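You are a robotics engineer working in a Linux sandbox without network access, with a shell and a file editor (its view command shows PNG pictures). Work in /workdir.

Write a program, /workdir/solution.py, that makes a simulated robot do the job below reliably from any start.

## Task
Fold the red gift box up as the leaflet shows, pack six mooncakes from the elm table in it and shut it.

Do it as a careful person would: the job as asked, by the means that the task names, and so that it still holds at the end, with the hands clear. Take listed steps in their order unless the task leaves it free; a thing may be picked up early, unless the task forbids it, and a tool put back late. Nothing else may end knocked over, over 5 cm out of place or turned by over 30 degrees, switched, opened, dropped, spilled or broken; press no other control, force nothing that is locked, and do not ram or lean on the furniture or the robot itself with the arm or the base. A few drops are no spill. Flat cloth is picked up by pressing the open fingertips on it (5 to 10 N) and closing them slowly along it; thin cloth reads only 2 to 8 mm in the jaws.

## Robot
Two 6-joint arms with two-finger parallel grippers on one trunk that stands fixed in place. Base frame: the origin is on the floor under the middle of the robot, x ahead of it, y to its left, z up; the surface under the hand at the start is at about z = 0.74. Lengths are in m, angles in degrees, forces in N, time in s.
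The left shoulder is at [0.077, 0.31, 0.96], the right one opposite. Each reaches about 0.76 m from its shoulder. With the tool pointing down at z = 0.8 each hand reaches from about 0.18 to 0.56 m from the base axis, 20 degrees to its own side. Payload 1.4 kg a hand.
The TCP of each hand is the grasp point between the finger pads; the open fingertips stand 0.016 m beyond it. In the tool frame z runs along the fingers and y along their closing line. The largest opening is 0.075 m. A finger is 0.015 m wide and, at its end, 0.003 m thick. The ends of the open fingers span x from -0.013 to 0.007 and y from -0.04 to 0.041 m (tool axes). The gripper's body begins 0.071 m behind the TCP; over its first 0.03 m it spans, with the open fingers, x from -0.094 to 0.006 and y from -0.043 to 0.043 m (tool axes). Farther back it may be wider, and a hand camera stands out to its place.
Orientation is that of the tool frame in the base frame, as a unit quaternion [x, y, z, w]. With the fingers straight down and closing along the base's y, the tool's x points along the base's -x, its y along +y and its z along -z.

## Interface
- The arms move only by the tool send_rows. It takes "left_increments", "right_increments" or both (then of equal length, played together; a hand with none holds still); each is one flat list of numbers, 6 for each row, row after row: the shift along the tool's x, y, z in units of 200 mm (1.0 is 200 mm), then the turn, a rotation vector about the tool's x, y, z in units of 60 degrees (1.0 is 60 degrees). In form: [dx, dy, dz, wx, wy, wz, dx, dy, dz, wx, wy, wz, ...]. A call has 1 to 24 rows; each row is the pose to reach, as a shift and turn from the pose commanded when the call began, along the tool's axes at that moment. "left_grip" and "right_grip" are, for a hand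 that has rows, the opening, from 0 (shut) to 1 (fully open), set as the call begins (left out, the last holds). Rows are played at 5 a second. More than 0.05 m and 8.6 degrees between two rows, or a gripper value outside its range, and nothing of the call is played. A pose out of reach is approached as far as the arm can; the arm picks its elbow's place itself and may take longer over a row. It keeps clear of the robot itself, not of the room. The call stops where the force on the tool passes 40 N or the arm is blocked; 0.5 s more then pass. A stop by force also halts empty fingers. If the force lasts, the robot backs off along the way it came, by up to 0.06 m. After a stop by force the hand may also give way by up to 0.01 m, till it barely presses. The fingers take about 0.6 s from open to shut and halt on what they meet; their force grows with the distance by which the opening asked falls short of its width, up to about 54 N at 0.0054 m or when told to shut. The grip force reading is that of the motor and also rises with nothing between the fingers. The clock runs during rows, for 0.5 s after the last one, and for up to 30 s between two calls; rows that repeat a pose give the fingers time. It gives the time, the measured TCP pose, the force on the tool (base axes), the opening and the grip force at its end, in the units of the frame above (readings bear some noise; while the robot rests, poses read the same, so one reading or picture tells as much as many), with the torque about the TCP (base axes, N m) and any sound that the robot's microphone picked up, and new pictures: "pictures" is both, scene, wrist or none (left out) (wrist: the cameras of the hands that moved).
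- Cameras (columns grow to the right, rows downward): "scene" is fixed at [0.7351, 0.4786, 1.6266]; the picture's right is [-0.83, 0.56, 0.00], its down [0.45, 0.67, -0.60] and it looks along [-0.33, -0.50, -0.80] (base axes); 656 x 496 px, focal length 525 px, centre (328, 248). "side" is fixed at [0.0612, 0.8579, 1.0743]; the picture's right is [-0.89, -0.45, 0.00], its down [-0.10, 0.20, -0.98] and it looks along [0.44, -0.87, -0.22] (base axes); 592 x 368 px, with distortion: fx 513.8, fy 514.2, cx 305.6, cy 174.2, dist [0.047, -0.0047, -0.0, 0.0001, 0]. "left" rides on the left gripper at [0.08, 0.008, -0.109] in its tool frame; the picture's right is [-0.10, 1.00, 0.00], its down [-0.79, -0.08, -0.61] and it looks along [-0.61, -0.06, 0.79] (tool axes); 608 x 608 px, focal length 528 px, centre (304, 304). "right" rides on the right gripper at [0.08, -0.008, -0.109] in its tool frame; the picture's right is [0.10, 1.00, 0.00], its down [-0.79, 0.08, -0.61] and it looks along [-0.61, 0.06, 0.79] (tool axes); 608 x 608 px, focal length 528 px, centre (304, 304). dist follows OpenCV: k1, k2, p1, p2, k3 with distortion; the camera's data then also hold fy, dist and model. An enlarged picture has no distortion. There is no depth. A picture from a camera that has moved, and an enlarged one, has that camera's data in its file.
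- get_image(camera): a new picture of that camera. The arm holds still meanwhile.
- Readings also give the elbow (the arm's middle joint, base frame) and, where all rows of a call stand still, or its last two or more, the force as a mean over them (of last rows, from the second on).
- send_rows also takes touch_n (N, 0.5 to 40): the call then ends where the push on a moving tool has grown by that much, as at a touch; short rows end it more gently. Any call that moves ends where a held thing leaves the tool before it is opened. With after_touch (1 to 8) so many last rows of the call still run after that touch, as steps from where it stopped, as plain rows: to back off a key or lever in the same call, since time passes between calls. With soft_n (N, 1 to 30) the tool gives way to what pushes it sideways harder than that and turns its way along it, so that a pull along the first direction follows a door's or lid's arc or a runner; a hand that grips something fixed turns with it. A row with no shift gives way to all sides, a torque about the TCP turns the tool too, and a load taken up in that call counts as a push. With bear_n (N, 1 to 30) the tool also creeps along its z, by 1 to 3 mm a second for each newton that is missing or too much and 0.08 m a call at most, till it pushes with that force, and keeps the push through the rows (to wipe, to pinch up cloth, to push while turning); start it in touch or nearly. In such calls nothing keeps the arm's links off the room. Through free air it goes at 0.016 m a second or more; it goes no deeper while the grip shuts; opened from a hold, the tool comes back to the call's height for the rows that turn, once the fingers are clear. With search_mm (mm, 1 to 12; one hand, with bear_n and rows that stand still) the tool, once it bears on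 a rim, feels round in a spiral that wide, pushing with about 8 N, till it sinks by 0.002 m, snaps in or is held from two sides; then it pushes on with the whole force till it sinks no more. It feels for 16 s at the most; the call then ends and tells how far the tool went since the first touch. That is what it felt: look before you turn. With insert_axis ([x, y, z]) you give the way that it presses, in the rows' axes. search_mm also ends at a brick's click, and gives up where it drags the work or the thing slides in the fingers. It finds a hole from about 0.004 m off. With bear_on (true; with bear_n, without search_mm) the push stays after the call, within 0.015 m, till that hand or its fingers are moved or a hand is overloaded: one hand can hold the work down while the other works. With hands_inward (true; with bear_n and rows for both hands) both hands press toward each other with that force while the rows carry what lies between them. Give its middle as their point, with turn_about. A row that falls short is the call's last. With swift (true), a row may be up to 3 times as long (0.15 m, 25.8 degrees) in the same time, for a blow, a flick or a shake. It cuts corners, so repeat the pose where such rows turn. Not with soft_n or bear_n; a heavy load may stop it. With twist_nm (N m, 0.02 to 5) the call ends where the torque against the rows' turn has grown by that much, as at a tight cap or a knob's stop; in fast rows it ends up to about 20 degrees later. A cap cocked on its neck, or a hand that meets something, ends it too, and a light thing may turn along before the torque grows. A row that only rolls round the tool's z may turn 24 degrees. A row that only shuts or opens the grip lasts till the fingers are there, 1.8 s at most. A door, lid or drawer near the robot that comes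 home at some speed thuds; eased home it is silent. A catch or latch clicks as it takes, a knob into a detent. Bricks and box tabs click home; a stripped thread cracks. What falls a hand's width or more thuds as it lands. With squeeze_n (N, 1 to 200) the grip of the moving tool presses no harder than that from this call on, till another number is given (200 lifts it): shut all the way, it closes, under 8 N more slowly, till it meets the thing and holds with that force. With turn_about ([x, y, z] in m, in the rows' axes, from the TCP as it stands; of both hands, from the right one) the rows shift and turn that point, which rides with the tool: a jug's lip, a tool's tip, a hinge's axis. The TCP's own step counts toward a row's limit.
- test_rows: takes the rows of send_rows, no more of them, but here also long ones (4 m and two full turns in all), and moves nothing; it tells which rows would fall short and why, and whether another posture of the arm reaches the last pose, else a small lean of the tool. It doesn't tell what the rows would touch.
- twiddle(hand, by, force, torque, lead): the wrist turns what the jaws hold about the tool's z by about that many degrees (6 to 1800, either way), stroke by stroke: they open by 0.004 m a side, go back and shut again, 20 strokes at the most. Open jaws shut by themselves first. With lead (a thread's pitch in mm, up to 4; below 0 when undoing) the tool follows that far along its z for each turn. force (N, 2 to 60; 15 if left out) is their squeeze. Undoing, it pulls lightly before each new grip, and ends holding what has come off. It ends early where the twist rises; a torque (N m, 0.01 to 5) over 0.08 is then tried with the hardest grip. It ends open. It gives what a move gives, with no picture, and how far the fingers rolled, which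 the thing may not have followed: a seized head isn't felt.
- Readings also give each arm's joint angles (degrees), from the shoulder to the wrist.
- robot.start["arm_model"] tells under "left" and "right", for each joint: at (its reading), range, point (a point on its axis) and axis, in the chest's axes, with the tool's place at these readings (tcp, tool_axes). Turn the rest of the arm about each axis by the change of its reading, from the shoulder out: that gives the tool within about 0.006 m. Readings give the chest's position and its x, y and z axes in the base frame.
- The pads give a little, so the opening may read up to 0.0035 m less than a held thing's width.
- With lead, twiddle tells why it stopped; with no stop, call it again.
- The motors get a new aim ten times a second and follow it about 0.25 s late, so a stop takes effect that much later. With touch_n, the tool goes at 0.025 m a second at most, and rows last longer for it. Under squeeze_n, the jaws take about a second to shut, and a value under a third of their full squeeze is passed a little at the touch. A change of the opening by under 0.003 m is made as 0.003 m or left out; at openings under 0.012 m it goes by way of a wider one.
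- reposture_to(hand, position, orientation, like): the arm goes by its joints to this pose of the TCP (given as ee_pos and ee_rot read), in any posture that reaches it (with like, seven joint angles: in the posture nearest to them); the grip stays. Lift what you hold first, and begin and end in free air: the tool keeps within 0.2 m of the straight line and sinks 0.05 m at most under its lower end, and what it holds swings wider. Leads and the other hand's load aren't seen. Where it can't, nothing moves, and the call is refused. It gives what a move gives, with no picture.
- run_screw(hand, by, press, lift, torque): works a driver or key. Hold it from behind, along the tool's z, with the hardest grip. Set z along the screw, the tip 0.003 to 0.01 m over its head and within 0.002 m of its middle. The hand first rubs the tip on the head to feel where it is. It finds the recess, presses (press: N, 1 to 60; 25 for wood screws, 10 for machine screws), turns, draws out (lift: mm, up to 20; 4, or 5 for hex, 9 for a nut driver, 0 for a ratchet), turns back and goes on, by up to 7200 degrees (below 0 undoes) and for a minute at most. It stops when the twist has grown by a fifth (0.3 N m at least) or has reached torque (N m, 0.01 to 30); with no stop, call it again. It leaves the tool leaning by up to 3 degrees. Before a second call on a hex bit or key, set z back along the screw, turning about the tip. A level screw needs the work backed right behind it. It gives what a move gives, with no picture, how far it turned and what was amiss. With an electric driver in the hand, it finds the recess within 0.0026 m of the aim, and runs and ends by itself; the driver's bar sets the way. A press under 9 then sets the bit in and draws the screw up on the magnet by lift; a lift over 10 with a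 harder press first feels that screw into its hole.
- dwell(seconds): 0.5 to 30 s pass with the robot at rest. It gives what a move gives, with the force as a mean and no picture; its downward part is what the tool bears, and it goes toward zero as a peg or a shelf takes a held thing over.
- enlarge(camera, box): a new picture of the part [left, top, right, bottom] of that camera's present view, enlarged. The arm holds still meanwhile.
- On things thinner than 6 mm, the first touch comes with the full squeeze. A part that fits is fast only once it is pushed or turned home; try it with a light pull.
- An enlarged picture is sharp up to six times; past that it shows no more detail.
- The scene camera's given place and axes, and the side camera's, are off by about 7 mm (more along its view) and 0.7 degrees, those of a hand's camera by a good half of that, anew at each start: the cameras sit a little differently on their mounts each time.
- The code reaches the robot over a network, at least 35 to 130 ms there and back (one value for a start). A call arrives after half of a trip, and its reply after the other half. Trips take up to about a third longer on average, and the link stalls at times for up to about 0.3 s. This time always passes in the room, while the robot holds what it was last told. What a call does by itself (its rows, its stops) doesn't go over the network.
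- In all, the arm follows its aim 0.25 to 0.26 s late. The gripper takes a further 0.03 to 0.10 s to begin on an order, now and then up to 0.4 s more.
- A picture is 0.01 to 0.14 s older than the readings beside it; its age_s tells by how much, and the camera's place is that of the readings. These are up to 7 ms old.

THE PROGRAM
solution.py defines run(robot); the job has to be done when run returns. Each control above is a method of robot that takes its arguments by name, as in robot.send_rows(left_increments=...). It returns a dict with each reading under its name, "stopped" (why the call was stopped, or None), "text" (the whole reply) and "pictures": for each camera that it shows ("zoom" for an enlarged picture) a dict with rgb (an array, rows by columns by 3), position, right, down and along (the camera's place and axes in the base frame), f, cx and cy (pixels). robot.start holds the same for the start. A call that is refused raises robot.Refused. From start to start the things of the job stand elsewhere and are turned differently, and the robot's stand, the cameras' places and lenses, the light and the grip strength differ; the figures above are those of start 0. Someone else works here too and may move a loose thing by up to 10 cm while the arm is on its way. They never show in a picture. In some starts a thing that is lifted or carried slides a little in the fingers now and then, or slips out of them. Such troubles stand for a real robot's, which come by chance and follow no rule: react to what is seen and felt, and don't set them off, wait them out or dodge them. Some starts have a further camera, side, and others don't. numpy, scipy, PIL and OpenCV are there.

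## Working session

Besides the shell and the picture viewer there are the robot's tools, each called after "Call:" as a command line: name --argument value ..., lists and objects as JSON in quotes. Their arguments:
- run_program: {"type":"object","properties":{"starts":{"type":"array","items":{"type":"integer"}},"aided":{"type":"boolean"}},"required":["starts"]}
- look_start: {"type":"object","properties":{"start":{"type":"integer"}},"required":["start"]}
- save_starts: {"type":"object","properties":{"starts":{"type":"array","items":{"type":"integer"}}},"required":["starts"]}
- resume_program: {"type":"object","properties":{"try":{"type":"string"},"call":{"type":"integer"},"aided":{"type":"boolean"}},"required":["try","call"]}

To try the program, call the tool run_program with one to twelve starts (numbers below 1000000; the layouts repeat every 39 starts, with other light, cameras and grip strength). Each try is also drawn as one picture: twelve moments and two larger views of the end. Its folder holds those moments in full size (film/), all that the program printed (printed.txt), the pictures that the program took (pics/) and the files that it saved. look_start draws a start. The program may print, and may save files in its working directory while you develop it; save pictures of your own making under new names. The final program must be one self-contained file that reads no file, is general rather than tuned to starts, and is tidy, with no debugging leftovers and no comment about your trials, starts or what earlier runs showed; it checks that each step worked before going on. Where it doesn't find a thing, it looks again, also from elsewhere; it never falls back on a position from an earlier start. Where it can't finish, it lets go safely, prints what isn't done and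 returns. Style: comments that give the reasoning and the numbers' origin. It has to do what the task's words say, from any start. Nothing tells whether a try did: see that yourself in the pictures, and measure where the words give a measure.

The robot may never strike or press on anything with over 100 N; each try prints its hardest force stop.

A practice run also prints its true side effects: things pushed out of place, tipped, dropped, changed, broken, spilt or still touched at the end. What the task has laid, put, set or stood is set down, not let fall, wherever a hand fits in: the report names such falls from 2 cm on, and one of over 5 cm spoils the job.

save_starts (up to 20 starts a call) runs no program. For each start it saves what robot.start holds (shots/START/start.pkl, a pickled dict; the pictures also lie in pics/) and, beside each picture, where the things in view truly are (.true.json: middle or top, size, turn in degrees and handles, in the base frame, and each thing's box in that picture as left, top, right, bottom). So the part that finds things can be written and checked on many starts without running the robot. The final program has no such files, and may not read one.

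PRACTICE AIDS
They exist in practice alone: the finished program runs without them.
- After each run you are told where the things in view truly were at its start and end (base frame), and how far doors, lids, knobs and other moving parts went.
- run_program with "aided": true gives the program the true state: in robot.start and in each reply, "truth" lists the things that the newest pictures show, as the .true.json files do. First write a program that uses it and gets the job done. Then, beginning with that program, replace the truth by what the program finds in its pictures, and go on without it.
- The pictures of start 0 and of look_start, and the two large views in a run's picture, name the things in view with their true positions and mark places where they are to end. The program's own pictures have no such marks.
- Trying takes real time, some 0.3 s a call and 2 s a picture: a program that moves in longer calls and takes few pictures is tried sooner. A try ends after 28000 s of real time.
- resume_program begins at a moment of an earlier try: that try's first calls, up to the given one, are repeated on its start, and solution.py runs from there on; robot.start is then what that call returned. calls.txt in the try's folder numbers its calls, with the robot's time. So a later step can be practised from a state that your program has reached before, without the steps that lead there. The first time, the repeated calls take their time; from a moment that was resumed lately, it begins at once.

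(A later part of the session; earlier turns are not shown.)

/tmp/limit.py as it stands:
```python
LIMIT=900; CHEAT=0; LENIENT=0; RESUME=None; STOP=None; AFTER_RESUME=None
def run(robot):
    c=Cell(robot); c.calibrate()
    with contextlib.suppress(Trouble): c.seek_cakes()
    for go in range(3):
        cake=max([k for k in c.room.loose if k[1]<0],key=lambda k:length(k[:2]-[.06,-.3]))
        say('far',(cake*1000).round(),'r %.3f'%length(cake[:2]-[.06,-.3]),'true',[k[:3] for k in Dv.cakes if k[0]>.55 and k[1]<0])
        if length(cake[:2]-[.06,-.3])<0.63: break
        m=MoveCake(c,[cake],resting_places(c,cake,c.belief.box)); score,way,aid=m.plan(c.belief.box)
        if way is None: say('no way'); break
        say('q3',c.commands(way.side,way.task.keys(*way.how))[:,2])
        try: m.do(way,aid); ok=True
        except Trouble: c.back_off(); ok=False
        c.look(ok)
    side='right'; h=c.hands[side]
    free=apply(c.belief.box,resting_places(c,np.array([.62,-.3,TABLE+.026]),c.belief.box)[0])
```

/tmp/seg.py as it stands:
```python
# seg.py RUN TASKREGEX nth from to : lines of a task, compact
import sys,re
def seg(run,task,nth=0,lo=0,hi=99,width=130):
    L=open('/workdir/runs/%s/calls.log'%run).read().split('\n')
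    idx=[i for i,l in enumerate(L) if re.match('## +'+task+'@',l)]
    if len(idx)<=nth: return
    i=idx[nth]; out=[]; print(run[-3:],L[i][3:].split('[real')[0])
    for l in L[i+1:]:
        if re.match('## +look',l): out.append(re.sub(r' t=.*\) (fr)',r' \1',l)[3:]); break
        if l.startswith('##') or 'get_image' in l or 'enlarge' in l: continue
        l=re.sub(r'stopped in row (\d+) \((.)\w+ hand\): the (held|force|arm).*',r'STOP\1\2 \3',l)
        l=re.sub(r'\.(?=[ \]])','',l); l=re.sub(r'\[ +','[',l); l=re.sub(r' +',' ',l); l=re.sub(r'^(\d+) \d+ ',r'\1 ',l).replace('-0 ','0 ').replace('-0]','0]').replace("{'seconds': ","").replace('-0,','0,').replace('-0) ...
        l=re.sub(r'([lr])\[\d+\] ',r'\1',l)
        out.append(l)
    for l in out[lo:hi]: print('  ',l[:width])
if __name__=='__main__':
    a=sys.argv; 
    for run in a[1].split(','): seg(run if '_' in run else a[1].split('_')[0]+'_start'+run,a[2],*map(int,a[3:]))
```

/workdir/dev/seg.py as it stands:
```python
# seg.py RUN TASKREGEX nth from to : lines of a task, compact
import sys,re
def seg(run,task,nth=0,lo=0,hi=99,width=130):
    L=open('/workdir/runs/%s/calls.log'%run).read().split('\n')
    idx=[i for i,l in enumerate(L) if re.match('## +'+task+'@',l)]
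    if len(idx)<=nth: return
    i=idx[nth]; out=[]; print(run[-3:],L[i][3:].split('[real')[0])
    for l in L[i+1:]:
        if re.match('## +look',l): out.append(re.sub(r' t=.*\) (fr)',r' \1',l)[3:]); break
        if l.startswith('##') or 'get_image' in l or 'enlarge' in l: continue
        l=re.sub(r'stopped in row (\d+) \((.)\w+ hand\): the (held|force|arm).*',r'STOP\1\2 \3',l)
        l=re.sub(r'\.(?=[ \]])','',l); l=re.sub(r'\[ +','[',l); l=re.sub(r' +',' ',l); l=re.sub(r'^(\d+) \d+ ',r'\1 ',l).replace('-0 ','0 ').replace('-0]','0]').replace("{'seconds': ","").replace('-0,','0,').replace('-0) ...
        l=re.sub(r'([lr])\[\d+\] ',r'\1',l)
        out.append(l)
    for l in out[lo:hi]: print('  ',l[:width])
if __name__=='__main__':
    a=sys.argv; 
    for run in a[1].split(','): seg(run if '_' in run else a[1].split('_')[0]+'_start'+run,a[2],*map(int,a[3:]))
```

```bash
cd /workdir; sed -n 1,330p src/5_cell.py
```

```text
# ------------------------------------------------------------------------------------------------
# Moving the arms. Their joints are springs, so a push is asked for by commanding the joints beyond
# where they are to be. A pace is the most that a row may shift, turn, and change a joint.

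QUICK, STEADY, SLOW, CREEP = (0.043, 7.6, 20), (0.02, 6.5, 12), (0.011, 5, 4), (0.006, 3, 3)
MOST_ROWS = 24
FULL_SQUEEZE = 200
# The room that a ball should have: the farther from the fingertips, the more an error of angle tells.
NEED = np.r_[np.interp(length(HAND[:, :3]), [0.01, 0.1], [0.002, 0.012]), np.full(len(ARM_RADII), 0.015)]
IS_FINGER, IS_END = (np.pad(flags, (0, len(ARM_RADII))) for flags in (JAW_OF != 0, FINGER_END))
ARMS_APART = 0.04
STRETCHED, SETTLING = 50, 3.5  # with its elbow straighter than this, an arm takes seconds to come to rest
ALL = slice(None)


def other(side):
    return SIDES[side == "left"]


class Key:
    """A pose of the fingertips in the box frame.

    With it go the opening, a push (at a point of the tip frame), the carton's shape meanwhile (its
    changed creases and the floor's motion), and the panels that the fingers may touch.
    """

    def __init__(self, T, width=0.0, force=NONE, at=NONE, folds=(), touch=(), floor=np.eye(4)):
        self.T, self.width, self.force, self.at = T, width, np.asarray(force, float), at
        self.folds, self.touch, self.floor = dict(folds), touch, floor

    def but(self, by=NONE, back=0.0, **changes):
        """This key shifted, drawn back along the fingers, or otherwise changed."""
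        return Key(**{**vars(self), "T": shift(by) @ self.T @ shift(-back * Z), **changes})

    def slack(self, by=NONE, back=0.0, **changes):
        return self.but(by, back, force=NONE, **changes)


class Batch:
    """Keys side by side as arrays."""

    def __init__(self, keys, folds):
        self.T, self.width, self.force, self.at, self.floor = (
            np.array([getattr(key, name) for key in keys]) for name in ("T", "width", "force", "at", "floor"))
        self.angles = np.array([list({**folds, **key.folds}.values()) for key in keys])
        self.touch = np.array([[name in key.touch for name in NAMES] for key in keys])

    def from_carton(self, centres, which, balls=ALL, berth=0):
        """For these keys, the least margin of balls (in the box frame) from the panels and the table."""
        margins, berth = [], np.broadcast_to(berth, len(which))
        for part in np.array_split(np.arange(len(which)), len(which) // 100 + 1):
            index, at = which[part], centres[part]
            touch = self.touch[index, :, None]
            gaps = from_panels(self.floor[index, None] @ fold(self.angles[index]), at)
            gaps[touch & IS_FINGER[balls] | touch.any(1, keepdims=True) & IS_END[balls]] = 1
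            gaps = np.minimum(gaps.min(1) - berth[part, None], np.where(IS_END[balls], 1, at[..., 2]))
            margins.append(((gaps - RADII[balls]) / NEED[balls]).min(1))
        return np.concatenate(margins)


class Hand:
    """An arm's latest readings, the pose that it has been told, and the joint angles meant by that."""

    def __init__(self, side, chain, start):
        self.side, self.chain = side, chain
        self.sign = np.sign(chain.point[0, 1])
        self.update(start)
        self.anchor()

    def update(self, reply):
        position, quaternion, self.width, self.squeeze = (
            reply[f"{self.side}_{name}"] for name in ("ee_pos", "ee_rot", "width", "grasp_force"))
        self.read = pose(Rotation.from_quat(quaternion).as_matrix(), position)
        q = self.chain.joints(self.read)
        self.q = q if np.isfinite(q).all() else np.array(reply[f"{self.side}_joint angles"])[Chain.USED]

    def anchor(self):
        """Rows are relative, so taking the reading in free air for the command cancels sag and friction."""
        self.command = self.aim = self.q

    def rows(self, path):
        steps = inverse(self.chain.forward(self.command)[0]) @ self.chain.forward(path)[0]
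        return np.hstack([steps[:, :3, 3] / 0.2, rotvec(steps) / np.radians(60)]).ravel().tolist()

    def rows_needed(self, a, b, pace):
        T = self.chain.forward(np.linspace(a, b, 9))[0]
        steps = inverse(T[:-1]) @ T[1:]
        sizes = 8 * length(steps[:, :3, 3]).max(), 8 * np.degrees(length(rotvec(steps))).max(), abs(b - a).max()
        return max(1, int(np.ceil(max(np.divide(sizes, pace)))))

    def slack(self, q, command):
        """The margin to the lag at which the arm counts as blocked: 0.125 m or 20.5 degrees at the tool."""
        lag = inverse(self.chain.forward(q)[0]) @ self.chain.forward(command)[0]
        return np.minimum((0.125 - length(lag[:, :3, 3])) / 0.015, (20.5 - np.degrees(length(rotvec(lag)))) / 3)

    def spare(self, q):
        """The margin to the joints' stops; a stretched elbow and a straight wrist are avoided too."""
        spare = np.minimum(q - self.chain.range[:, 0], self.chain.range[:, 1] - q)
        return np.nan_to_num(((spare - [3, 3, 12, 3, 8, 3]) / [12, 12, 25, 12, 12, 12]).min(-1), nan=-9)


class Cell:
    """The robot, and all that it knows of the things before it."""

    def __init__(self, robot):
        self.robot, start = robot, robot.start
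        chest = pose(np.transpose(start["chest axes"]), start["chest position"])
        self.hands = {side: Hand(side, Chain(start["arm_model"][side], chest), start) for side in SIDES}
        self.belief, self.room = Belief(), Room()
        views = {name: View(start["pictures"][name], self.hands, name) for name in ("scene", *SIDES)}
        self.mounts = {side: views[side].mount for side in SIDES}
        self.scene = views["scene"]
        self.belief.discover([self.belief.admit(view) for view in views.values()])
        self.clicks, self.goes, self.tried = 0, collections.Counter(), collections.Counter()

    def call(self, name, **arguments):
        try:
            reply = getattr(self.robot, name)(**arguments)
        except self.robot.Refused as refusal:
            raise Trouble(f"the robot refused a call: {refusal}") from refusal
        for side, hand in self.hands.items():
            if f"{side}_ee_pos" in reply:
                hand.update(reply)
        self.clicks += str(reply.get("heard")).count("click")
        return reply

    def wait(self, seconds):
        self.call("dwell", seconds=seconds)

    # -- Between the box frame and the joints

    def tip(self, side):
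        """Where the fingertips truly are, in the box frame."""
        hand, belief = self.hands[side], self.belief
        T = hand.chain.forward(hand.q + belief.joint_errors(hand, hand.q))[0]
        return inverse(belief.box) @ nudge(belief[side, "base"]) @ T @ TIP

    def centres(self, side, q, width):
        """The true centres of an arm's balls at joint readings."""
        hand = self.hands[side]
        centres = body_centres(hand.chain, q + self.belief.joint_errors(hand, q), width)
        return apply(nudge(self.belief[side, "base"]), centres)

    def standing(self, side):
        """An arm's balls as the robot checks them: where it is, and where it has been told to be."""
        hand = self.hands[side]
        return body_centres(hand.chain, np.array([hand.q, hand.command]), hand.width)

    def joints(self, side, batch, box, which=ALL):
        """The joint readings at keys, and the commands that also give their pushes."""
        hand = self.hands[side]
        W = inverse(nudge(self.belief[side, "base"])) @ box @ batch.T[which]
        q = hand.chain.joints(W @ inverse(TIP))
        _, points, axes = hand.chain.forward(q)
        levers = cross(axes, apply(W, batch.at[which])[:, None] - points)
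        q = q - self.belief.joint_errors(hand, q)
        return q, q + np.degrees((levers * rotate(box, batch.force[which])[:, None]).sum(-1) / STIFFNESS)

    def commands(self, side, keys):
        return self.joints(side, Batch(keys, self.belief.folds), self.belief.box)[1]

    def clearance(self, side, batch, which, box, q, command, cakes, berth=0):
        """The least margin from all things at each of these keys, and the balls that the robot checks.

        A berth is further room to keep in passing, as a panel may stand some degrees off.
        """
        centres = self.centres(side, q, batch.width[which])
        aimed = body_centres(self.hands[side].chain, command, batch.width[which])
        margins = [batch.from_carton(apply(inverse(box), centres), which, berth=berth),
                   ((from_trunk(aimed[:, :-4]) - RADII[:-4] - 0.006) / 0.02).min(1),
                   (length(aimed[:, len(HAND) - 1, None] - aimed[:, -3:]).min(1) - 0.08) / 0.03,  # camera to upper arm
                   ((from_cakes(centres, cakes) - RADII - np.reshape(berth, (-1, 1)) / 2) / (NEED + 0.002)).min(1),
                   self.room.margin(centres)]
        return np.min(margins, 0), aimed

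    # -- Rows

    def path(self, ends, pace):
        """Joint angles row by row, for one hand or both, through the same number of ends each."""
        paths = {side: [self.hands[side].command] for side in ends}
        for stage in zip(*ends.values()):
            count = max(self.hands[side].rows_needed(paths[side][-1], q, pace) for side, q in zip(ends, stage))
            for side, q in zip(ends, stage):
                paths[side] += list(np.linspace(paths[side][-1], q, count + 1)[1:])
        return {side: np.array(path[1:]) for side, path in paths.items()}

    def send(self, paths, options):
        """One call of rows. Gives the number of rows that are done."""
        rows = {f"{side}_increments": self.hands[side].rows(path) for side, path in paths.items()}
        reply = self.call("send_rows", **rows, **options)
        short = " ".join(text for name, text in reply.items() if "out of reach" in name)
        by = re.search(r"take that pose.*short by ([\d.]+) m and ([\d.]+) deg", short)
        if by and float(by[1]) < 0.005 and float(by[2]) < 5:
            short = ""
        row = re.search(r"row (\d+)", reply["stopped"] or short)
        done = int(row[1]) - 1 if row else min(map(len, paths.values()))
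        for side, path in paths.items() if done else ():
            self.hands[side].command = self.hands[side].aim = path[done - 1]
        if reply["stopped"]:
            # Any stop takes the push out of both hands.
            for hand in self.hands.values():
                hand.command = hand.q
        if short or reply["stopped"] and "left the tool" not in reply["stopped"]:
            raise Trouble(short or reply["stopped"])
        return done

    def play(self, paths, grips, holding=False, **options):
        """Play joint paths. Jaws that only slide off the card stop a call too; then it is taken up again."""
        options.update({f"{side}_grip": min(width / JAWS, 1.0) for side, width in grips.items()})
        for _ in range(12):
            count = min(map(len, paths.values()))
            done = self.send({side: path[:MOST_ROWS] for side, path in paths.items()}, options)
            if done == count:
                return
            paths = {side: path[done:] for side, path in paths.items()}
            if done < MOST_ROWS:
                if holding:
                    raise Trouble("what was held has left the jaws")
                pushing = {side: [hand.aim] * (count - done) for side, hand in self.hands.items()
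                           if abs(hand.aim - hand.command).max() > 1}
                paths = self.path({**pushing, **paths}, QUICK)
        raise Trouble("a move was stopped again and again")

    def both(self, keys, pace=SLOW, hold=0, grips=(), **options):
        """Lead hands through keys, as many for each, and stay for some rows at the last."""
        self.belief.suspect(name for side in keys for key in keys[side] for name in key.folds)
        ends = {side: self.commands(side, keys[side]) for side in keys}
        if not all(np.isfinite(q).all() for q in ends.values()):
            raise Trouble("a pose is out of reach")
        paths = {side: np.vstack([path] + [path[-1]] * hold) for side, path in self.path(ends, pace).items()}
        self.play(paths, dict(grips), **options)

    def do(self, side, *keys, pace=STEADY, grip=None, **options):
        self.both({side: keys}, pace, grips={} if grip is None else {side: grip}, **options)

    def land(self, side, key):
        """Set the fingertips down before they push, or they would swing aside in the air."""
        self.do(side, key.slack(0.005 * Z), key.slack(-0.007 * Z), key, pace=SLOW)

    def pinch(self, side, key, thickness=CARD, squeeze=FULL_SQUEEZE):
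        self.do(side, key, pace=CREEP, grip=0, squeeze_n=squeeze, hold=3 if squeeze == FULL_SQUEEZE else 8)
        self.check_grip(side, thickness)

    def check_grip(self, side, thickness=CARD):
        """The pads give, so a held thing reads somewhat thinner than it is."""
        if not max(0.3 * thickness, thickness - 0.009) < self.hands[side].width < thickness + 0.005:
            raise Trouble(f"the {side} jaws don't hold what they should")

    def let_go(self, side, key, width=0.026):
        self.do(side, key.slack(), grip=width, squeeze_n=FULL_SQUEEZE, hold=2)
        self.do(side, key.slack(back=0.05))

    # -- Through free air

    def route(self, side, key):
        """Rows to a key: straight by the joints where that is clear, else over the top or by the lookout."""
        hand, here, rival = self.hands[side], self.tip(side), self.standing(other(side))
        width, box = max(hand.width, key.width), self.belief.box
        best = -np.inf, None
        for cost, height, aside in sorted((h + 0.15 * a, h, a) for h in (0, 0.08, 0.13, 0.19, 0.25) for a in (0, 1)):
            if best[0] > 0.8 - cost - 0.01:
                break
            stops = [Key(T).but(Z * (height - T[2, 3])) if height > T[2, 3] else None for T in (here, key.T)]
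            stops = [stop for stop in (stops[0], aside and self.lookouts(side)[0], stops[1], key) if stop]
            ends = self.commands(side, stops)
            if not np.isfinite(ends[-1]).all():
                raise Trouble("a pose is out of reach")
            ends = {side: np.vstack([ends[:-1][hand.spare(ends[:-1]) > -0.2], ends[-1]])}
            probes = self.path(ends, (0.02, 10, 20))[side]
            probes = probes[1:-2] if len(probes) > 3 else probes[-1:]
            tips = (inverse(box) @ hand.chain.forward(probes)[0] @ TIP)[:, :3, 3]
            berth = np.clip(0.4 * cdist(tips, [here[:3, 3], key.T[:3, 3]]).min(1) - 0.006, 0, 0.02)
            margins, aimed = self.clearance(side, Batch([Key(key.T, width)], self.belief.folds), np.zeros(len(probes), int),
                                            box, probes, probes, self.room.all_cakes(box), berth)
            score = min(margins.min(), between(aimed, rival) / ARMS_APART, 0.8) - cost
            if score > best[0]:
                best = score, ends
        return self.path(best[1], QUICK)[side]

    def travel(self, keys):
        """Bring hands to keys in free air: together where they keep apart, else one after the other."""
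        keys = {side: key for side, key in keys.items() if abs(self.hands[side].width - key.width) > 0.004
                or not abs(self.commands(side, [key]) - self.hands[side].command).max() < 1.5}
        paths = {side: self.route(side, key) for side, key in keys.items()}
        if not paths:
            return
        count = max(map(len, paths.values())) + 1
        paths = {side: np.pad(path, ((0, count - len(path)), (0, 0)), "edge") for side, path in paths.items()}
        if len(paths) == 2:
            a, b = (body_centres(self.hands[side].chain, path, JAWS) for side, path in paths.items())
            gaps = list(map(between, a, b))
            if min(gaps) < min(2 * ARMS_APART, gaps[0], gaps[-1]) - 0.005:
                swap = min(between(a, b[0]), between(a[-1], b)) < min(between(a[0], b), between(a, b[-1]), ARMS_APART)
                for side in list(keys)[::-1 if swap else 1]:
                    self.travel({side: keys[side]})
                return
        self.play(paths, {side: key.width for side, key in keys.items()}, squeeze_n=FULL_SQUEEZE)
        if min(self.hands[side].q[2] for side in keys) < STRETCHED:
            self.wait(SETTLING)
        for side in keys:
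            self.hands[side].anchor()

    def back_off(self):
        """After any trouble: take the push away, open the jaws, and draw the fingers out the way they point."""
        for hand in self.hands.values():
            hand.aim = hand.command
        for side in sorted(SIDES, key=lambda side: -self.tip(side)[2, 3]):
            here = Key(self.tip(side))
            if here.T[2, 3] > 0.2:
                continue
            with contextlib.suppress(Trouble):
                self.do(side, here, grip=max(self.hands[side].width + 0.008, 0.024), squeeze_n=FULL_SQUEEZE, hold=2)
            for away in (here.but(back=0.06), here.but(0.06 * Z)):
                with contextlib.suppress(Trouble):
                    self.do(side, away)
                    self.hands[side].anchor()
                    break

    # -- Looking

    def picture(self, camera):
        return View(self.call("get_image", camera=camera)["pictures"][camera], self.hands, camera)

    def close_up(self):
        """The scene camera's view of the carton and a hand's breadth around it."""
        camera = self.belief.camera(self.scene)[0]
        pixels = self.scene.project(camera, apply(self.belief.motions()[RIM_PANEL], RIM_AT))
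        margin = 0.06 * self.scene.f / length(camera[:3, 3] - self.belief.box[:3, 3])
```

```bash
cd /workdir; sed -n 330,550p src/5_cell.py; cat /tmp/sl.py; cat dev/b.sh
```

```text
        margin = 0.06 * self.scene.f / length(camera[:3, 3] - self.belief.box[:3, 3])
        box = np.r_[np.maximum(pixels.min(0) - margin, 0), np.minimum(pixels.max(0) + margin, self.scene.size)]
        if min(box[2:] - box[:2]) < 60:
            return self.picture("scene")
        return View(self.call("enlarge", camera="scene", box=box.tolist())["pictures"]["zoom"], self.hands, "scene")

    def gaze(self, side, position, target, roll=0):
        """The key with the fingertips at a place, and a target in the part of the picture that they leave free."""
        mount = inverse(TIP) @ self.mounts[side]
        own, eye = aim(rotate(mount, [0, -0.33, 1]), rotate(mount, Y)), position
        for _ in range(3):
            T = pose(aim(target - eye, Z) @ turn(Z, roll) @ own.T, position)
            eye = apply(T, mount[:3, 3])
        return Key(inverse(self.belief.box) @ T, JAWS)

    def roomiest(self, side, keys, bonus=None, rival=None):
        """Keys in free air, best first, and clear of the other arm if they can be; none touches a thing."""
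        batch, box = Batch(keys, self.belief.folds), self.belief.box
        q = self.joints(side, batch, box)[0]
        spare = self.hands[side].spare(q)
        which = np.flatnonzero(spare > 0)
        if not len(which):
            return []
        margins, centres = self.clearance(side, batch, which, box, q[which], q[which], self.room.all_cakes(box))
        margins = np.minimum(np.minimum(margins / 2, spare[which]), 1)
        gaps = [between(arm, rival) for arm in centres] if rival is not None else 1
        worth = margins + np.minimum(np.divide(gaps, ARMS_APART), 2) + (bonus(centres) if bonus else 0)
        return [keys[which[k]] for k in np.argsort(-worth, kind="stable") if margins[k] > 0.2]

    def lookouts(self, side, rival=None):
        """Places by the arm's own shoulder from which it sees the box, clear of what the other arm will sweep."""
        box, sign = self.belief.box, self.hands[side].sign
        keys = [self.gaze(side, np.array([x, sign * y, z]), apply(box, 0.04 * Y))
                for z, x, y in grid((0.98, 1.05), (0.26, 0.32, 0.21), (0.25, 0.33, 0.18, 0.41))]
        eye = self.scene.given[:3, 3]
        sights = unit(apply(box, grid((-0.12, 0.12), (-0.14, 0, 0.14, 0.26), [0.02])) - eye)

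        def bonus(centres):
            """The arm shouldn't hide the box from the scene camera either."""
            offsets = length(cross(sights[:, None, None], centres[:, COARSE] - eye))
            return (offsets > RADII[COARSE] + 0.015).all(-1).mean(0)

        return self.roomiest(side, keys, bonus, rival) or keys

    def look(self, went_well):
        """Stand back and find the box, its creases and the cakes; from other places too if need be."""
        for attempt in range(5):
            lookouts = {side: self.lookouts(side) for side in sorted(SIDES, key=lambda side: -self.tip(side)[2, 3])}
            try:
                self.travel({side: keys[attempt * 3 % len(keys)] for side, keys in lookouts.items()})
            except Trouble:
                self.back_off()
                continue
            views = [self.picture("scene") if attempt else self.close_up()] + [self.picture(side) for side in SIDES]
            trial = copy.deepcopy(self.belief)
            if trial.follow([trial.admit(view) for view in views], 12 if went_well else 3) > 0.5 - 0.04 * attempt:
                self.belief = trial
                # Once the lid has been pushed over them, the cakes are out of sight and out of reach.
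                for view in views if not self.goes["ShutLid"] else ():
                    self.room.notice(trial, view)
                return
        raise Trouble("the box can't be found")

    def seek_cakes(self):
        """While a cake is missing, look at the table part by part; an arm at its lookout hides what is below it."""
        room, choice = self.room, 5 * self.goes["search"]
        self.goes["search"] += 1
        for x, side in itertools.product((room.edge + 0.09, 0.56), SIDES[::-1]):
            if not room.missing:
                break
            sign = self.hands[side].sign
            target = np.array([x, sign * 0.28, TABLE])
            keys = self.roomiest(side, [self.gaze(side, target - 0.27 * heading(sign * azimuth, tilt), target, sign * roll)
                                        for azimuth, tilt, roll in grid((0, 30, 60, 90, 120), (35, 20), (0, 45, 90))])
            if keys:
                self.travel({other(side): self.lookouts(other(side))[0], side: keys[choice % len(keys)]})
                for camera in (side, "scene"):
                    room.notice(self.belief, self.belief.admit(self.picture(camera)))

    def glance(self, side):
        """From close by, correct the hand's place against the box, and notice if someone has moved it."""
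        self.belief.loosen(0.002, 0.5)
        for _ in range(2):
            seen, due = self.belief.adjust(self.belief.admit(self.picture(side)), 0.012)
            if seen >= 0.35 * due - 4:
                return
            self.wait(SETTLING)
            self.hands[side].anchor()
        raise Trouble("the box isn't where it was")

    def calibrate(self):
        """Look at the flat blank from differently turned wrists, which shows each joint's true zero."""
        for _ in range(3):
            self.travel({side: self.lookouts(side)[0] for side in SIDES})
            self.belief = belief = Belief()
            views = [belief.admit(self.picture(name)) for name in ("scene", *SIDES)]
            if belief.discover(views) < 0.35:
                continue
            first = belief.admit(self.close_up())
            belief.adjust(first, 0.05)
            for side in SIDES:
                box, sign = belief.box, self.hands[side].sign
                for azimuth, tilt, roll in ((-80, 35, 0), (-5, 35, -35), (-40, 55, 40)):
                    keys = [self.gaze(side, box[:3, 3] - distance * heading(sign * (azimuth + a), tilt + t),
                                      apply(box, 0.04 * Y), sign * (roll + r))
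                            for distance, a, t, r in grid((0.23, 0.29), (0, -20, 20), (0, -12, 12), (0, -25, 25))]
                    for key in self.roomiest(side, keys, rival=self.standing(other(side)))[:1]:
                        with contextlib.suppress(Trouble):
                            self.travel({side: key})
                        views.append(self.picture(side))
                self.travel({side: self.lookouts(side)[0]})
            # The pictures only fit together if nobody has moved the blank meanwhile.
            last = belief.admit(self.close_up())
            before, after = (np.divide(*np.sum(belief.support([view]), 1) + [0, 1]) for view in (first, last))
            if after < 0.7 * before:
                continue
            for side in SIDES:
                own = [view for view in views if view.hand and view.hand.side == side]
                belief.see_fingertips(own)
                for view in own:
                    belief.adjust(belief.admit(view), 0.05)
            self.room.survey(belief, views)
            for view in views:
                self.room.notice(belief, view)
            return
        raise Trouble("the flat box can't be found")


# ------------------------------------------------------------------------------------------------
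# Choosing how to do a step. A task spans a grid of ways; each way is a list of keys, and its score
# is its least margin from joint stops and from things (1 is ample, 0 touches) less a cost.

Way = collections.namedtuple("Way", "score task side how swept")


class Task:
    sides, grid = SIDES, []
    helper = None               # what the other hand does meanwhile
    together = [(ALL, ALL)]     # which keys of the two fall in the same time
    place = (0.41, 0.01, 172)   # where both wrists reach round the box best, for this step and the next ones

    def __init__(self, cell):
        self.cell, self.name = cell, type(self).__name__

    @property
    def folds(self):
        return self.cell.belief.folds

    def keys(self, *how):
        raise NotImplementedError

    def cost(self, *how):
        return 0.0

    def obstacles(self, box):
        return self.cell.room.all_cakes(box)

    def drafts(self):
        """What holds wherever the box stands: the ways' keys, their costs, and how the hand fits the carton."""
        hows = list(itertools.product(*self.grid))
        batch = Batch([key for how in hows for key in self.keys(*how)], self.folds)
        balls, index = COARSE[COARSE < len(HAND)], np.arange(len(batch.T))
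        centres = hand_centres(batch.T, batch.width)
        fit = batch.from_carton(centres[:, balls], index, balls)
        return (hows, batch, index.reshape(len(hows), -1), fit.reshape(len(hows), -1).min(1),
                np.array([self.cost(*how) for how in hows]), centres[:, BULK])

    def ways(self, box, side, count, rival=None):
        """The best few ways for a hand, if need be beside the other arm; one that has failed counts for less."""
        cell, hand, (hows, batch, index, fit, costs, bulk) = self.cell, self.cell.hands[side], self.drafts
        q, command = cell.joints(side, batch, box)
        # A fingertip can't land beside the table.
        landing = np.where(batch.T[:, 2, 3] < 0.008, apply(box, batch.T[:, :3, 3])[:, 0] - cell.room.edge, 1)
        reach = np.min([hand.spare(q), hand.spare(command), (landing - batch.width / 4) / 0.015], 0)
        hard = (reach > -1) & (length(batch.force) > 9)
        reach[hard] = np.minimum(reach[hard], hand.slack(q[hard], command[hard]))
        margins = rough = np.minimum(reach[index].min(1), fit)
        if rival is not None:
            gaps = cdist(apply(box, bulk).reshape(-1, 3), rival[:, 0, COARSE].mean(0)) - GIRTH[COARSE]
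            gaps = (gaps.min(1).reshape(len(hows), -1, len(BULK)) - GIRTH[BULK]).min((1, 2))
            rough = np.minimum(margins, gaps / (2.5 * ARMS_APART))
        costs = costs + [0.25 * cell.tried[self.name, side, how] for how in hows]
        best = [k for k in np.argsort(costs - np.minimum(rough, 1) - 0.02 * np.minimum(rough, 3))[:count]
                if margins[k] > -1]
        if not best:
            return []
        which = index[best].ravel()
        clear, aimed = cell.clearance(side, batch, which, box, q[which], command[which], self.obstacles(box))
        margins = np.minimum(margins[best], clear.reshape(len(best), -1).min(1))
        scores = np.minimum(margins, 1) + 0.02 * np.minimum(margins, 3) - costs[best]
        swept = np.concatenate([aimed, body_centres(hand.chain, q[which], batch.width[which])], 1)
        swept = swept.reshape(len(best), -1, 2, len(RADII), 3)
        return [Way(scores[k], self, side, hows[best[k]], swept[k]) for k in np.argsort(-scores)]

    def plan(self, box, count=40):
        """The best score with the box at a pose, the way that has it, and the helper's way."""
        best = -9, None, None
        for side in self.sides:
            ways = [way for way in self.ways(box, side, count) if way.score > best[0]]
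            if ways and not self.helper:
                best = ways[0].score, ways[0], None
            elif ways:
                aids = self.helper.ways(box, other(side), count, ways[0].swept[self.together[0][0]])
                for way, aid in itertools.product(ways[:8], aids):
                    if min(way.score, aid.score) > best[0]:
                        gap = min(between(way.swept[own], aid.swept[its]) for own, its in self.together)
                        score = min(way.score, aid.score, gap / ARMS_APART)
                        best = max(best, (score, way, aid), key=lambda plan: plan[0])
        return best

    def approach(self, way, aid):
        """Bring the hands to their first keys, let the helper take hold, and give the keys as now seen."""
        cell, idle = self.cell, other(way.side)
        cell.travel({idle: self.helper.keys(*aid.how)[0] if aid else cell.lookouts(idle, way.swept)[0],
                     way.side: self.keys(*way.how)[0]})
        if aid:
            cell.glance(aid.side)
            self.helper.take_hold(aid)
        cell.glance(way.side)
        return self.keys(*way.how)
import re,glob,sys
for d in sorted(sum((glob.glob('/workdir/runs/%s_start*'%r) for r in sys.argv[1].split(',')),[])):
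    L=open(d+'/calls.log').read().split('\n'); st={}; cur=None
    for i,l in enumerate(L):
        m=re.match(r'## (\w+)@(\d+) (\S+) \w+ (\([^)]*\))',l)
        if m: cur=m[1]; how=m[4]; n0=m[2]; rows=[]; pre=dict(st)
        for k,v in re.findall(r'\b(li|fl|ba|wN|wF|ri|in)(-?\d+)\b',l.split('|')[0]): st[k]=int(v)
        if cur=='ShutLid' and re.match(r'\d+ \d+ l\[.* r\[',l):
            p=re.search(r'l\[\d+\] \[([^\]]*)\] w\S+ F\[([^\]]*)\]',l); t=re.search(r' t(\d+)\)',l)
            rows.append('%s F%s ba%s li%s fl%s%s'%(','.join('%d'%float(x) for x in p[1].split()[1:]),','.join('%d'%float(x) for x in p[2].split()[1:]),st.get('ba'),st.get('li'),st.get('fl'),' t'+t[1] if t else ''))
        if cur=='ShutLid' and l.startswith('##   look@'):
            print(d[-12:].replace('_start',':').lstrip('/'),n0,how.replace(' ',''),'fl0=%s w%s,%s ri%s'%(pre.get('fl'),pre.get('wN'),pre.get('wF'),pre.get('ri')),'|',' | '.join(rows[-3:-1]) if len(rows)>7 else 'n=%d'%len(rows),'=> li%s'%st.get('li'),'OK' if st.get('li',0)>85 and st.get('fl',0)>78 else '-'); cur=None
#!/bin/bash
# dev build: b.sh LIMIT [python assignments...]   e.g. b.sh 3000 'CHEAT=1' 'RESUME="/workdir/runs/x/cp/50.pkl"' 'STOP=lambda s,d:d.steps>=2'
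cd /workdir; { echo "LIMIT=$1; CHEAT=0; LENIENT=0; RESUME=None; STOP=None; AFTER_RESUME=None"; shift; for a in "$@"; do echo "$a"; done; } > /tmp/limit.py
dev/mk.sh src/[1-7]_*.py /tmp/limit.py dev/dog.py dev/harness.py
```

```bash
cd /workdir; python3 /tmp/sl.py 100,103,107
```

```text
100:63 518 (35,-1) fl0=71 w85,86 ri82 | -30,46 F-1,7 ba89 li93 fl87 | -32,104 F-1,-2 ba89 li93 fl87 => li94 OK
100:64 492 (35,-1) fl0=71 w85,86 ri82 | -30,45 F0,7 ba90 li93 fl87 | -30,107 F0,-1 ba90 li93 fl87 => li94 OK
100:67 439 (35,-1) fl0=69 w85,86 ri82 | -30,46 F1,8 ba89 li93 fl87 | -30,108 F0,-1 ba89 li93 fl87 => li94 OK
100:68 478 (35,-1) fl0=70 w86,86 ri82 | -23,55 F-4,14 ba87 li91 fl99 t8 | -30,105 F0,-2 ba80 li66 fl78 => li55 -
100:68 505 (35,-1) fl0=70 w86,86 ri85 | -25,54 F-6,18 ba85 li91 fl98 t7 | -30,108 F-1,-1 ba79 li65 fl76 => li65 -
100:68 530 (35,-1) fl0=70 w86,87 ri88 | -30,46 F0,10 ba88 li95 fl84 | -29,108 F0,-1 ba88 li95 fl84 => li95 OK
100:70 420 (35,-1) fl0=70 w85,86 ri81 | -31,45 F0,8 ba90 li93 fl87 | -31,108 F0,-2 ba90 li93 fl87 => li94 OK
100:72 480 (35,-1) fl0=69 w85,86 ri85 | -29,47 F0,12 ba89 li94 fl86 | -28,109 F0,-1 ba89 li94 fl86 => li94 OK
100:76 440 (35,-1) fl0=69 w85,86 ri80 | -30,46 F-1,9 ba89 li93 fl87 | -30,107 F0,-1 ba89 li93 fl87 => li94 OK
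100:77 445 (35,-1) fl0=70 w85,86 ri81 | -30,45 F1,9 ba89 li94 fl86 | -30,105 F1,0 ba89 li94 fl86 => li94 OK
100:92 534 (0,-1) fl0=71 w85,86 ri82 | -28,55 F-4,10 ba86 li83 fl99 | -32,104 F-1,0 ba86 li83 fl89 => li82 -
103:117 441 (35,-1) fl0=70 w85,86 ri81 | -19,102 F1,-1 ba66 li47 fl92 | -23,107 F1,-1 ba66 li47 fl76 => li41 -
103:117 490 (35,-1) fl0=72 w85,79 ri84 | -28,21 F-1,1 ba49 li32 fl110 | -20,108 F0,-1 ba48 li33 fl70 => li33 -
103:117 516 (35,-1) fl0=70 w85,77 ri85 | -33,22 F-1,1 ba49 li32 fl109 | -21,109 F0,-1 ba48 li32 fl72 => li32 -
103:117 542 (0,-1) fl0=72 w85,76 ri86 | n=6 => li42 -
103:117 566 (0,-1) fl0=72 w85,76 ri87 | 9,73 F5,14 ba43 li75 fl89 | -24,104 F1,-1 ba61 li52 fl75 => li45 -
103:117 597 (0,-1) fl0=75 w83,70 ri87 | -25,32 F-1,1 ba50 li39 fl74 | -23,102 F0,0 ba51 li39 fl60 => li34 -
103:118 492 (35,-1) fl0=71 w85,86 ri83 | -28,47 F0,9 ba89 li94 fl86 | -29,106 F1,-1 ba89 li94 fl86 => li94 OK
103:119 569 (35,-1) fl0=70 w85,86 ri80 | -29,46 F1,8 ba90 li93 fl87 | -30,107 F0,0 ba90 li93 fl87 => li93 OK
103:120 458 (0,-1) fl0=70 w85,86 ri80 | -27,58 F-3,10 ba86 li83 fl98 | -31,106 F0,0 ba86 li83 fl90 => li82 -
103:121 443 (35,-1) fl0=70 w85,86 ri81 | -30,46 F-1,10 ba89 li94 fl86 | -31,106 F0,-1 ba89 li94 fl86 => li94 OK
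103:122 505 (35,-1) fl0=70 w85,86 ri80 | 17,78 F1,16 ba36 li80 fl104 | -21,103 F1,-1 ba62 li54 fl80 => li46 -
103:123 536 (35,-1) fl0=70 w85,87 ri80 | -31,47 F0,10 ba89 li94 fl86 | -29,106 F0,0 ba89 li94 fl86 => li94 OK
103:124 512 (35,-1) fl0=70 w85,86 ri82 | -31,46 F0,8 ba89 li94 fl86 | -30,106 F0,0 ba89 li94 fl86 => li94 OK
103:64 629 (35,-1) fl0=70 w85,86 ri82 | -32,45 F-1,8 ba89 li94 fl86 | -30,107 F0,-1 ba89 li94 fl86 => li94 OK
103:65 496 (35,-1) fl0=70 w85,86 ri81 | -31,47 F0,9 ba89 li94 fl86 | -29,106 F-1,0 ba89 li94 fl86 => li94 OK
107:126 498 (0,-1) fl0=71 w89,90 ri81 | -28,56 F-5,12 ba86 li83 fl99 | -31,104 F0,-1 ba78 li65 fl71 => li47 -
107:126 525 (0,-1) fl0=71 w88,88 ri83 | -32,43 F-2,7 ba90 li92 fl88 | -32,101 F0,-1 ba87 li92 fl86 => li93 OK
107:127 510 (35,-1) fl0=70 w88,90 ri81 | -25,62 F-4,18 ba86 li81 fl103 | -30,107 F0,0 ba79 li65 fl71 => li48 -
107:127 539 (35,-1) fl0=71 w88,90 ri84 | n=4 => li50 -
107:127 572 (35,-1) fl0=57 w88,88 ri85 | -23,55 F-4,16 ba86 li91 fl97 t6 | -27,107 F-1,-1 ba77 li65 fl71 => li54 -
107:127 601 (35,-1) fl0=71 w88,88 ri86 | -30,46 F0,10 ba87 li95 fl84 | -30,107 F0,-1 ba88 li95 fl84 => li96 OK
107:128 456 (0,-1) fl0=71 w88,89 ri83 | -26,55 F-4,12 ba86 li84 fl99 | -32,105 F-1,0 ba86 li84 fl90 => li83 -
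107:130 451 (35,-1) fl0=70 w89,89 ri81 | -18,55 F-3,15 ba85 li92 fl100 t7 | -31,105 F0,0 ba77 li65 fl72 => li65 -
107:130 477 (35,-1) fl0=70 w88,89 ri82 | n=4 => li59 -
107:130 499 (35,-1) fl0=57 w88,88 ri85 | n=4 => li56 -
107:130 521 (35,-1) fl0=56 w88,88 ri87 | -23,46 F2,7 ba91 li87 fl27 | -28,107 F1,-1 ba76 li65 fl27 => li55 -
107:131 463 (0,-1) fl0=71 w89,89 ri79 | -27,57 F-3,11 ba86 li82 fl101 | -31,106 F0,0 ba77 li64 fl71 => li47 -
107:131 490 (0,-1) fl0=71 w88,89 ri79 | -26,56 F-4,10 ba86 li82 fl100 | -30,104 F0,-1 ba78 li65 fl71 => li49 -
107:131 515 (0,-1) fl0=71 w88,88 ri79 | -24,57 F-1,11 ba86 li81 fl102 | -28,105 F0,-1 ba77 li65 fl71 => li50 -
107:131 540 (0,-1) fl0=71 w88,88 ri80 | -24,57 F-1,11 ba86 li81 fl102 | -30,107 F0,-1 ba77 li65 fl71 => li65 -
107:131 565 (0,-1) fl0=71 w88,88 ri81 | -24,59 F-3,12 ba86 li79 fl104 | -30,108 F0,-1 ba76 li65 fl71 => li65 -
107:131 590 (0,-1) fl0=71 w88,88 ri81 | -25,57 F-1,11 ba86 li80 fl103 | -31,105 F0,-1 ba77 li65 fl71 => li65 -
107:131 615 (0,-1) fl0=71 w88,88 ri81 | -26,53 F-4,13 ba86 li85 fl97 | -30,101 F0,0 ba86 li85 fl90 => li84 -
107:132 449 (35,-1) fl0=70 w88,89 ri82 | -20,56 F-3,13 ba85 li91 fl98 t7 | -32,104 F-2,0 ba82 li67 fl81 => li55 -
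107:132 476 (35,-1) fl0=70 w88,88 ri84 | n=4 => li56 -
107:132 498 (35,-1) fl0=56 w88,88 ri86 | -30,46 F-1,8 ba88 li94 fl85 | -30,106 F0,-1 ba88 li94 fl85 => li95 OK
107:133 736 (35,-1) fl0=70 w89,89 ri79 | -30,46 F-1,10 ba88 li94 fl86 | -30,105 F0,0 ba88 li94 fl86 => li95 OK
107:134 525 (35,-1) fl0=70 w88,89 ri82 | -30,47 F1,10 ba89 li94 fl86 | -30,109 F0,-1 ba87 li94 fl86 => li94 OK
```

```bash
cd /workdir; python3 dev/seg.py 107_start131 ShutLid 0 0 40 230; echo; python3 dev/seg.py 107_start133 ShutLid 0 12 40 230; cat dev/harness.py | head -120
```

```text
131 ShutLid@463 0.50 left (0, -1) (55, -35, 1)  
   464 l[2 -84 80] w9.7 F[1 0 0] r[0 287 54] w0.0 F[1 -1 0] B(-15,0,1) 
   466 l[-1 -75 39] w10.3 F[0 -2 7] B(-15,-1,1) 
   467 r[-2 226 35] w0.0 F[1 0 1] B(-15,-1,1) 
   468 l[0 -72 40] w10.1 F[0 -6 7] r[3 75 58] w0.0 F[1 3 1] B(-15,-1,1) ba89 li15 beN89 
   469 l[0 -72 40] w10.1 F[0 -7 8] r[-5 74 46] w0.0 F[2 10 3] B(-15,-1,1) ba91 li11 
   470 dwell 4} fr91 ri79 in100 ba91 li11 feN91 feF91 beN94
   471 l[-1 -73 39] w10.3 F[1 -2 8] r[8 16 91] w0.0 F[1 2 3] B(-15,-1,0) li54 
   472 l[-1 -73 39] w10.3 F[-2 -4 8] r[7 15 83] w0.0 F[1 0 2] B(-15,-1,0) li59 
   473 dwell 4} fr91 ri79 in100 li59 fl71 feN91 feF90 wN89
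   474 l[-2 -105 140] w9.7 F[-5 1 0] B(-15,-1,0) 
   475 l[-2 -54 142] w69.9 F[0 -1 0] B(-15,-1,0) 
   477 l[1 -60 75] w69.9 F[0 0 0] B(-15,0,0) li72 
   478 r[-1 105 32] w0.0 F[0 0 2] B(-15,0,0) beF90 
   479 r[2 77 32] w0.0 F[0 1 -1] B(-14,-2,0) 
   480 l[0 -36 68] w69.9 F[-1 -2 1] r[2 77 32] w0.0 F[0 2 -1] B(-14,-2,0) 
   481 l[-1 -20 69] w70.5 F[1 -6 3] r[2 75 31] w0.0 F[0 8 0] B(-16,-4,0) ba86 li74 fl106 
   482 l[-1 -23 58] w70.5 F[-3 -4 4] r[2 75 31] w0.0 F[0 8 1] B(-16,-4,0) li81 
   483 l[-2 -25 43] w70.5 F[-3 -6 3] r[2 74 31] w0.0 F[0 6 0] B(-16,-4,0) li89 
   484 l[-2 -27 57] w71.6 F[3 -3 11] r[0 76 28] w0.0 F[0 2 1] B(-16,-4,0) li82 fl101 
   485 dwell 3} fr89 ri79 in100 ba86 li82 fl101 beN89 beF89
   486 l[2 -31 106] w69.9 F[0 0 0] r[1 119 90] w0.0 F[0 -1 -1] B(-16,-4,0) fl71 li64 ba77 
   487 l[140 -205 241] w75.0 F[-2 -1 1] r[189 291 236] w75.0 F[0 0 0] B(-16,-4,0) li47 
     look@490 fr89 ri79 in100 ba77 li47 fl71 sN88 sF89 feN90 feF90 beN88 beF89 wN88 wF89 | err(15,0,-0.3)  STALE? ba=53 VISION FAIL cakes 0+6

133 ShutLid@736 0.53 left (35, -1) (55, 0, 1)  
   751 r[2 76 29] w0.0 F[0 1 -1] B(-3,0,-1) 
   752 l[9 -35 65] w70.4 F[0 -2 1] r[2 76 28] w0.0 F[1 1 0] B(-3,0,-1) 
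   753 l[9 -20 69] w70.8 F[2 -7 4] r[3 76 28] w0.0 F[0 9 1] B(-4,-1,-1) ba86 li78 fl99 
   754 l[9 -23 57] w70.8 F[0 -7 5] r[3 76 28] w0.0 F[0 8 0] B(-4,-1,-1) li84 
   755 l[9 -25 44] w70.7 F[2 -6 8] r[2 76 28] w0.0 F[0 6 1] B(-4,-1,-1) li91 
   756 l[9 -30 46] w70.4 F[2 -1 10] r[2 76 28] w0.0 F[-1 1 0] B(-4,-1,-1) ba88 li94 fl86 beN92 
   757 dwell 3} fr89 ri79 in100 ba88 li94 fl86 feN90 beN92
   758 l[2 -30 105] w70.4 F[1 0 0] r[1 119 87] w0.0 F[0 0 -1] B(-4,-1,-1) beN89 
   759 l[184 -165 240] w75.0 F[-1 0 0] r[106 327 240] w74.8 F[0 0 0] B(-4,-1,-1) 
     look@762 fr89 ri79 in100 ba87 li95 fl85 sN90 sF88 feN90 feF91 beN89 beF89 wN88 wF89 | err(2,1,0.2) li-4  cakes 0+6
# ---- dev harness (appended after src). Needs LIMIT, CHEAT, RESUME, STOP from /tmp/limit.py
import pickle, time, os, traceback, sys
np.set_printoptions(precision=1,suppress=True,linewidth=220)
TRUE={'front wall':'front','wall top':'rim','inner wall':'inner','back wall':'back','lid':'lid','lid flap':'flap'}
for _w,_s in (('right',NEAR),('left',FAR)):
    for _a,_b in (('side','side'),('front ear','front ear'),('back ear','back ear'),('lid wing','wing')): TRUE[_w+' '+_a]=(_b,_s)
def sn(n): return n.replace('cake ','c') if isinstance(n,str) else ''.join(w[0] for w in n[0].split())+'NF'[n[1]<0]
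AB={n:(n[:2] if isinstance(n,str) else sn(n)) for n in CREASES}
class Dv: n=0; t=0; now={}; fresh={}; box=None; tilt=0; cakes=[]; views=[]; t0=time.time(); shown={}; task=''; steps=0
_out=open('out.txt','w'); _log=open('calls.log','w')
def say(*a):
    s=' '.join(map(str,a)).replace('np.float64','')
    print(s,file=_out,flush=True); print('## '+s,file=_log,flush=True)
_print=print
def take_truth(r):
    Dv.fresh={}
    for t in r.get('truth') or []:
        if t['name']=='red gift box': Dv.box=on_table(*t['centre'][:2],t['yaw']); Dv.tilt=t.get('tilt',0)
        if 'now' in t and t['name'][13:] in TRUE: Dv.fresh[TRUE[t['name'][13:]]]=t['now']
    Dv.now.update(Dv.fresh)
    if r.get('truth'): Dv.cakes=[t['centre'] for t in r['truth'] if t['name']=='mooncake']
def fs(f): return ' '.join('%s%.0f'%(AB[n],f[n]) for n in CREASES if abs(f.get(n,0))>1.5)
_call=Cell.call
def call(c,name,**a):
    Dv.n+=1
    try: r=_call(c,name,**a)
    except Trouble as e: say('   REFUSED',Dv.n,e); raise
    Dv.t=r.get('time',Dv.t); take_truth(r); Dv.last=r
    if name=='send_rows':
        L=[]
        for s in SIDES:
            if s+'_increments' in a:
                T=c.tip(s); L.append('%s[%d] %s w%.1f F%s'%(s[0],len(a[s+'_increments'])//6,(T[:3,3]*1000).round(),c.hands[s].width*1000,(np.array(r[s+'_ft_force'])@c.belief.box[:3,:3]).round()))
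        ch={n:v for n,v in Dv.fresh.items() if abs(v-Dv.shown.get(n,0))>1.5}; Dv.shown.update(ch)
        bx=''
        if Dv.box is not None:
            D=inverse(c.belief.box)@Dv.box; bx='B(%.0f,%.0f,%.0f%s)'%(D[0,3]*1000,D[1,3]*1000,yaw_of(D),' t%d'%Dv.tilt if Dv.tilt else '')
        print(Dv.n,'%.0f'%Dv.t,*L,bx,' '.join('%s%.0f'%(AB[n],v) for n,v in ch.items()),r['stopped'] or '',r.get('heard') or '',file=_log,flush=True)
        short=[v for k,v in r.items() if 'out of reach' in k]
        if r['stopped'] or short or r.get('heard'): say('   call',Dv.n,(r['stopped'] or '')[:110],str(short)[:170] if short else '',r.get('heard') or '')
    else: print(Dv.n,'%.0f'%Dv.t,name,a if name!='enlarge' else '',fs(Dv.fresh) if name=='dwell' else '',file=_log,flush=True)
    return r
Cell.call=call
_vinit=View.__init__
def vinit(v,picture,hands,name):
    _vinit(v,picture,hands,name); v.raw=dict(call=Dv.n,name=name,picture={k:x for k,x in picture.items() if k!='rgb'},hands={s:dict(read=h.read,q=h.q,width=h.width) for s,h in hands.items()},truth=dict(box=Dv.box,fresh=dict(Dv.fresh),now=dict(Dv.now),cakes=Dv.cakes))
    Dv.views.append(v)
View.__init__=vinit
def record(kind,c,before):
    os.makedirs('rec',exist_ok=True)
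    pickle.dump(dict(kind=kind,task=Dv.task,before=before,after=(c.belief.x,c.belief.P),room=dict(vars(c.room)),start=Dv.start,views=[dict(v.raw,png=cv2.imencode('.png',v.rgb,[cv2.IMWRITE_PNG_COMPRESSION,1])[1]) for v in Dv.views]),open('rec/%04d_%s.pkl'%(Dv.n,kind),'wb')); Dv.views=[]
def compare(c,fresh):
    if Dv.box is None: return '',False
    D=inverse(Dv.box)@c.belief.box; f=c.belief.folds
    bad={n:f[n]-v for n,v in fresh.items() if abs(f[n]-v)>4}
    return 'err(%.0f,%.0f,%.1f) '%(D[0,3]*1000,D[1,3]*1000,yaw_of(D))+' '.join('%s%+.0f'%(AB[n],v) for n,v in bad.items()), length(D[:2,3])>.02 or abs(yaw_of(D))>5 or any(abs(v)>12 for v in bad.values())
def checkpoint(c):
    os.makedirs('cp',exist_ok=True)
    pickle.dump(dict(n=Dv.n,x=c.belief.x,P=c.belief.P,belief=dict(vars(c.belief)),room=dict(vars(c.room)),hands={s:{k:v for k,v in vars(h).items() if k!='chain'} for s,h in c.hands.items()},
        rest={k:v for k,v in vars(c).items() if k not in ('robot','hands','belief','room','scene')},start=Dv.start,scene=Dv.scene,now=Dv.now),open('cp/%d.pkl'%Dv.n,'wb'))
_adj=Belief.adjust
def adj(b,*a):
    Dv.adj=r=_adj(b,*a); return r
Belief.adjust=adj; Dv.adj=None
def watched(name):
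    f=getattr(Cell,name)
    def g(c,*a,**k):
        before=c.belief.x.copy(),c.belief.P.copy(); Dv.views=[]; t=time.process_time(); err=None
        try: res=f(c,*a,**k)
        except Trouble as e: err=e
        fresh={}
        for v in Dv.views: fresh.update(v.raw['truth']['fresh'])
        nv=len(Dv.views); record(name,c,before); text,bad=compare(c,fresh)
        if name!='glance' and Dv.box is not None:
            stale={n:v for n,v in Dv.now.items() if n not in fresh and abs(c.belief.folds[n]-v)>12}
            if stale: text+=' STALE? '+' '.join('%s=%.0f'%(AB[n],c.belief.folds[n]) for n in stale); bad=True; fresh.update(stale)
        if name=='glance':
            print('## glance',a,text,err or '',Dv.adj,file=_log,flush=True)
            if err and str(Dv.task).startswith('cake') and LENIENT: say('   glance failed (ignored)',Dv.adj); err=res=None
        else:
            say('  %s@%d t=%.0f v%d %.1fs'%(name,Dv.n,Dv.t,nv,time.process_time()-t),'B(%.3f,%.3f,%.0f)'%(*c.belief.box[:2,3],yaw_of(c.belief.box)%360),fs(Dv.now if Dv.box is not None else c.belief.folds),'|',text,'VISION FAIL' if bad or err else '', 'cakes %d+%d'%(len(c.room.loose),len(c.room.packed)))
            if CHEAT and (bad or err) and Dv.box is not None:
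                c.belief.box=Dv.box; c.belief.expect(fresh); err=None; res=None
            if not err: checkpoint(c)
        if err: raise err
        return res
    setattr(Cell,name,g)
for _n in ('look','glance','calibrate'): watched(_n)
def _subs(c):
    for s in c.__subclasses__(): yield s; yield from _subs(s)
def _wrapdo(C):
    f=C.__dict__['do']
    def do(s,way,aid):
        Dv.task=s.name; w=way
        if STOP and STOP(s,Dv): say('STOP before',s.name); raise SystemExit
        Dv.steps+=1
        say('%s@%d'%(sn(s.name),Dv.n),'%.2f'%getattr(s,'planned',9),w.side,w.how,aid.how if aid else '',('-> (%.2f,%.2f,%.0f)'%(*s.goal[:2,3],yaw_of(s.goal)%360)) if hasattr(s,'goal') else '%s->%s'%((way.task.cake[:2]*1000).round(),(apply(s.cell.belief.box,aid.task.top)[:2]*1000).round()) if isinstance(s,MoveCake) else '','[real %.0f cpu %.0f]'%(time.time()-Dv.t0,time.process_time()))
        try: return f(s,way,aid)
        except Trouble as e: say('  TROUBLE@%d'%Dv.n,str(e)[:160],'in',[fr.name+':%d'%fr.lineno for fr in traceback.extract_tb(e.__traceback__)][1:4]); raise
    C.do=do
def _wrapplan(C):
    f=C.__dict__['plan']
    def plan(s,box,*a,**k):
        r=f(s,box,*a,**k)
        if np.allclose(box,s.cell.belief.box): s.planned=r[0]
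        return r
    C.plan=plan
for _C in [Task]+list(_subs(Task)):
    if 'do' in _C.__dict__: _wrapdo(_C)
    if 'plan' in _C.__dict__: _wrapplan(_C)
_init=Cell.__init__
def cinit(c,robot):
    if not RESUME:
        Dv.start={k:v for k,v in robot.start.items() if k not in ('pictures','truth','text')}; Dv.scene=robot.start['pictures']['scene']; take_truth(robot.start)
        return _init(c,robot)
    def far(f):
        hs=pickle.load(open(f,'rb'))['hands']; return sum(length(hs[s]['read'][:3,3]-robot.start[s+'_ee_pos']) for s in SIDES)
    cp=pickle.load(open(min(__import__('glob').glob('/workdir/runs/%s*/cp/*.pkl'%RESUME[0] if RESUME[1] is None else '/workdir/runs/%s*/cp/%s.pkl'%RESUME),key=far),'rb')); Dv.n,Dv.start,Dv.scene,Dv.now=cp['n'],cp['start'],cp['scene'],cp['now']; start=cp['start']; c.robot=robot
    chest=pose(np.transpose(start["chest axes"]),start["chest position"])
    c.hands={s:Hand(s,Chain(start["arm_model"][s],chest),start) for s in SIDES}
```

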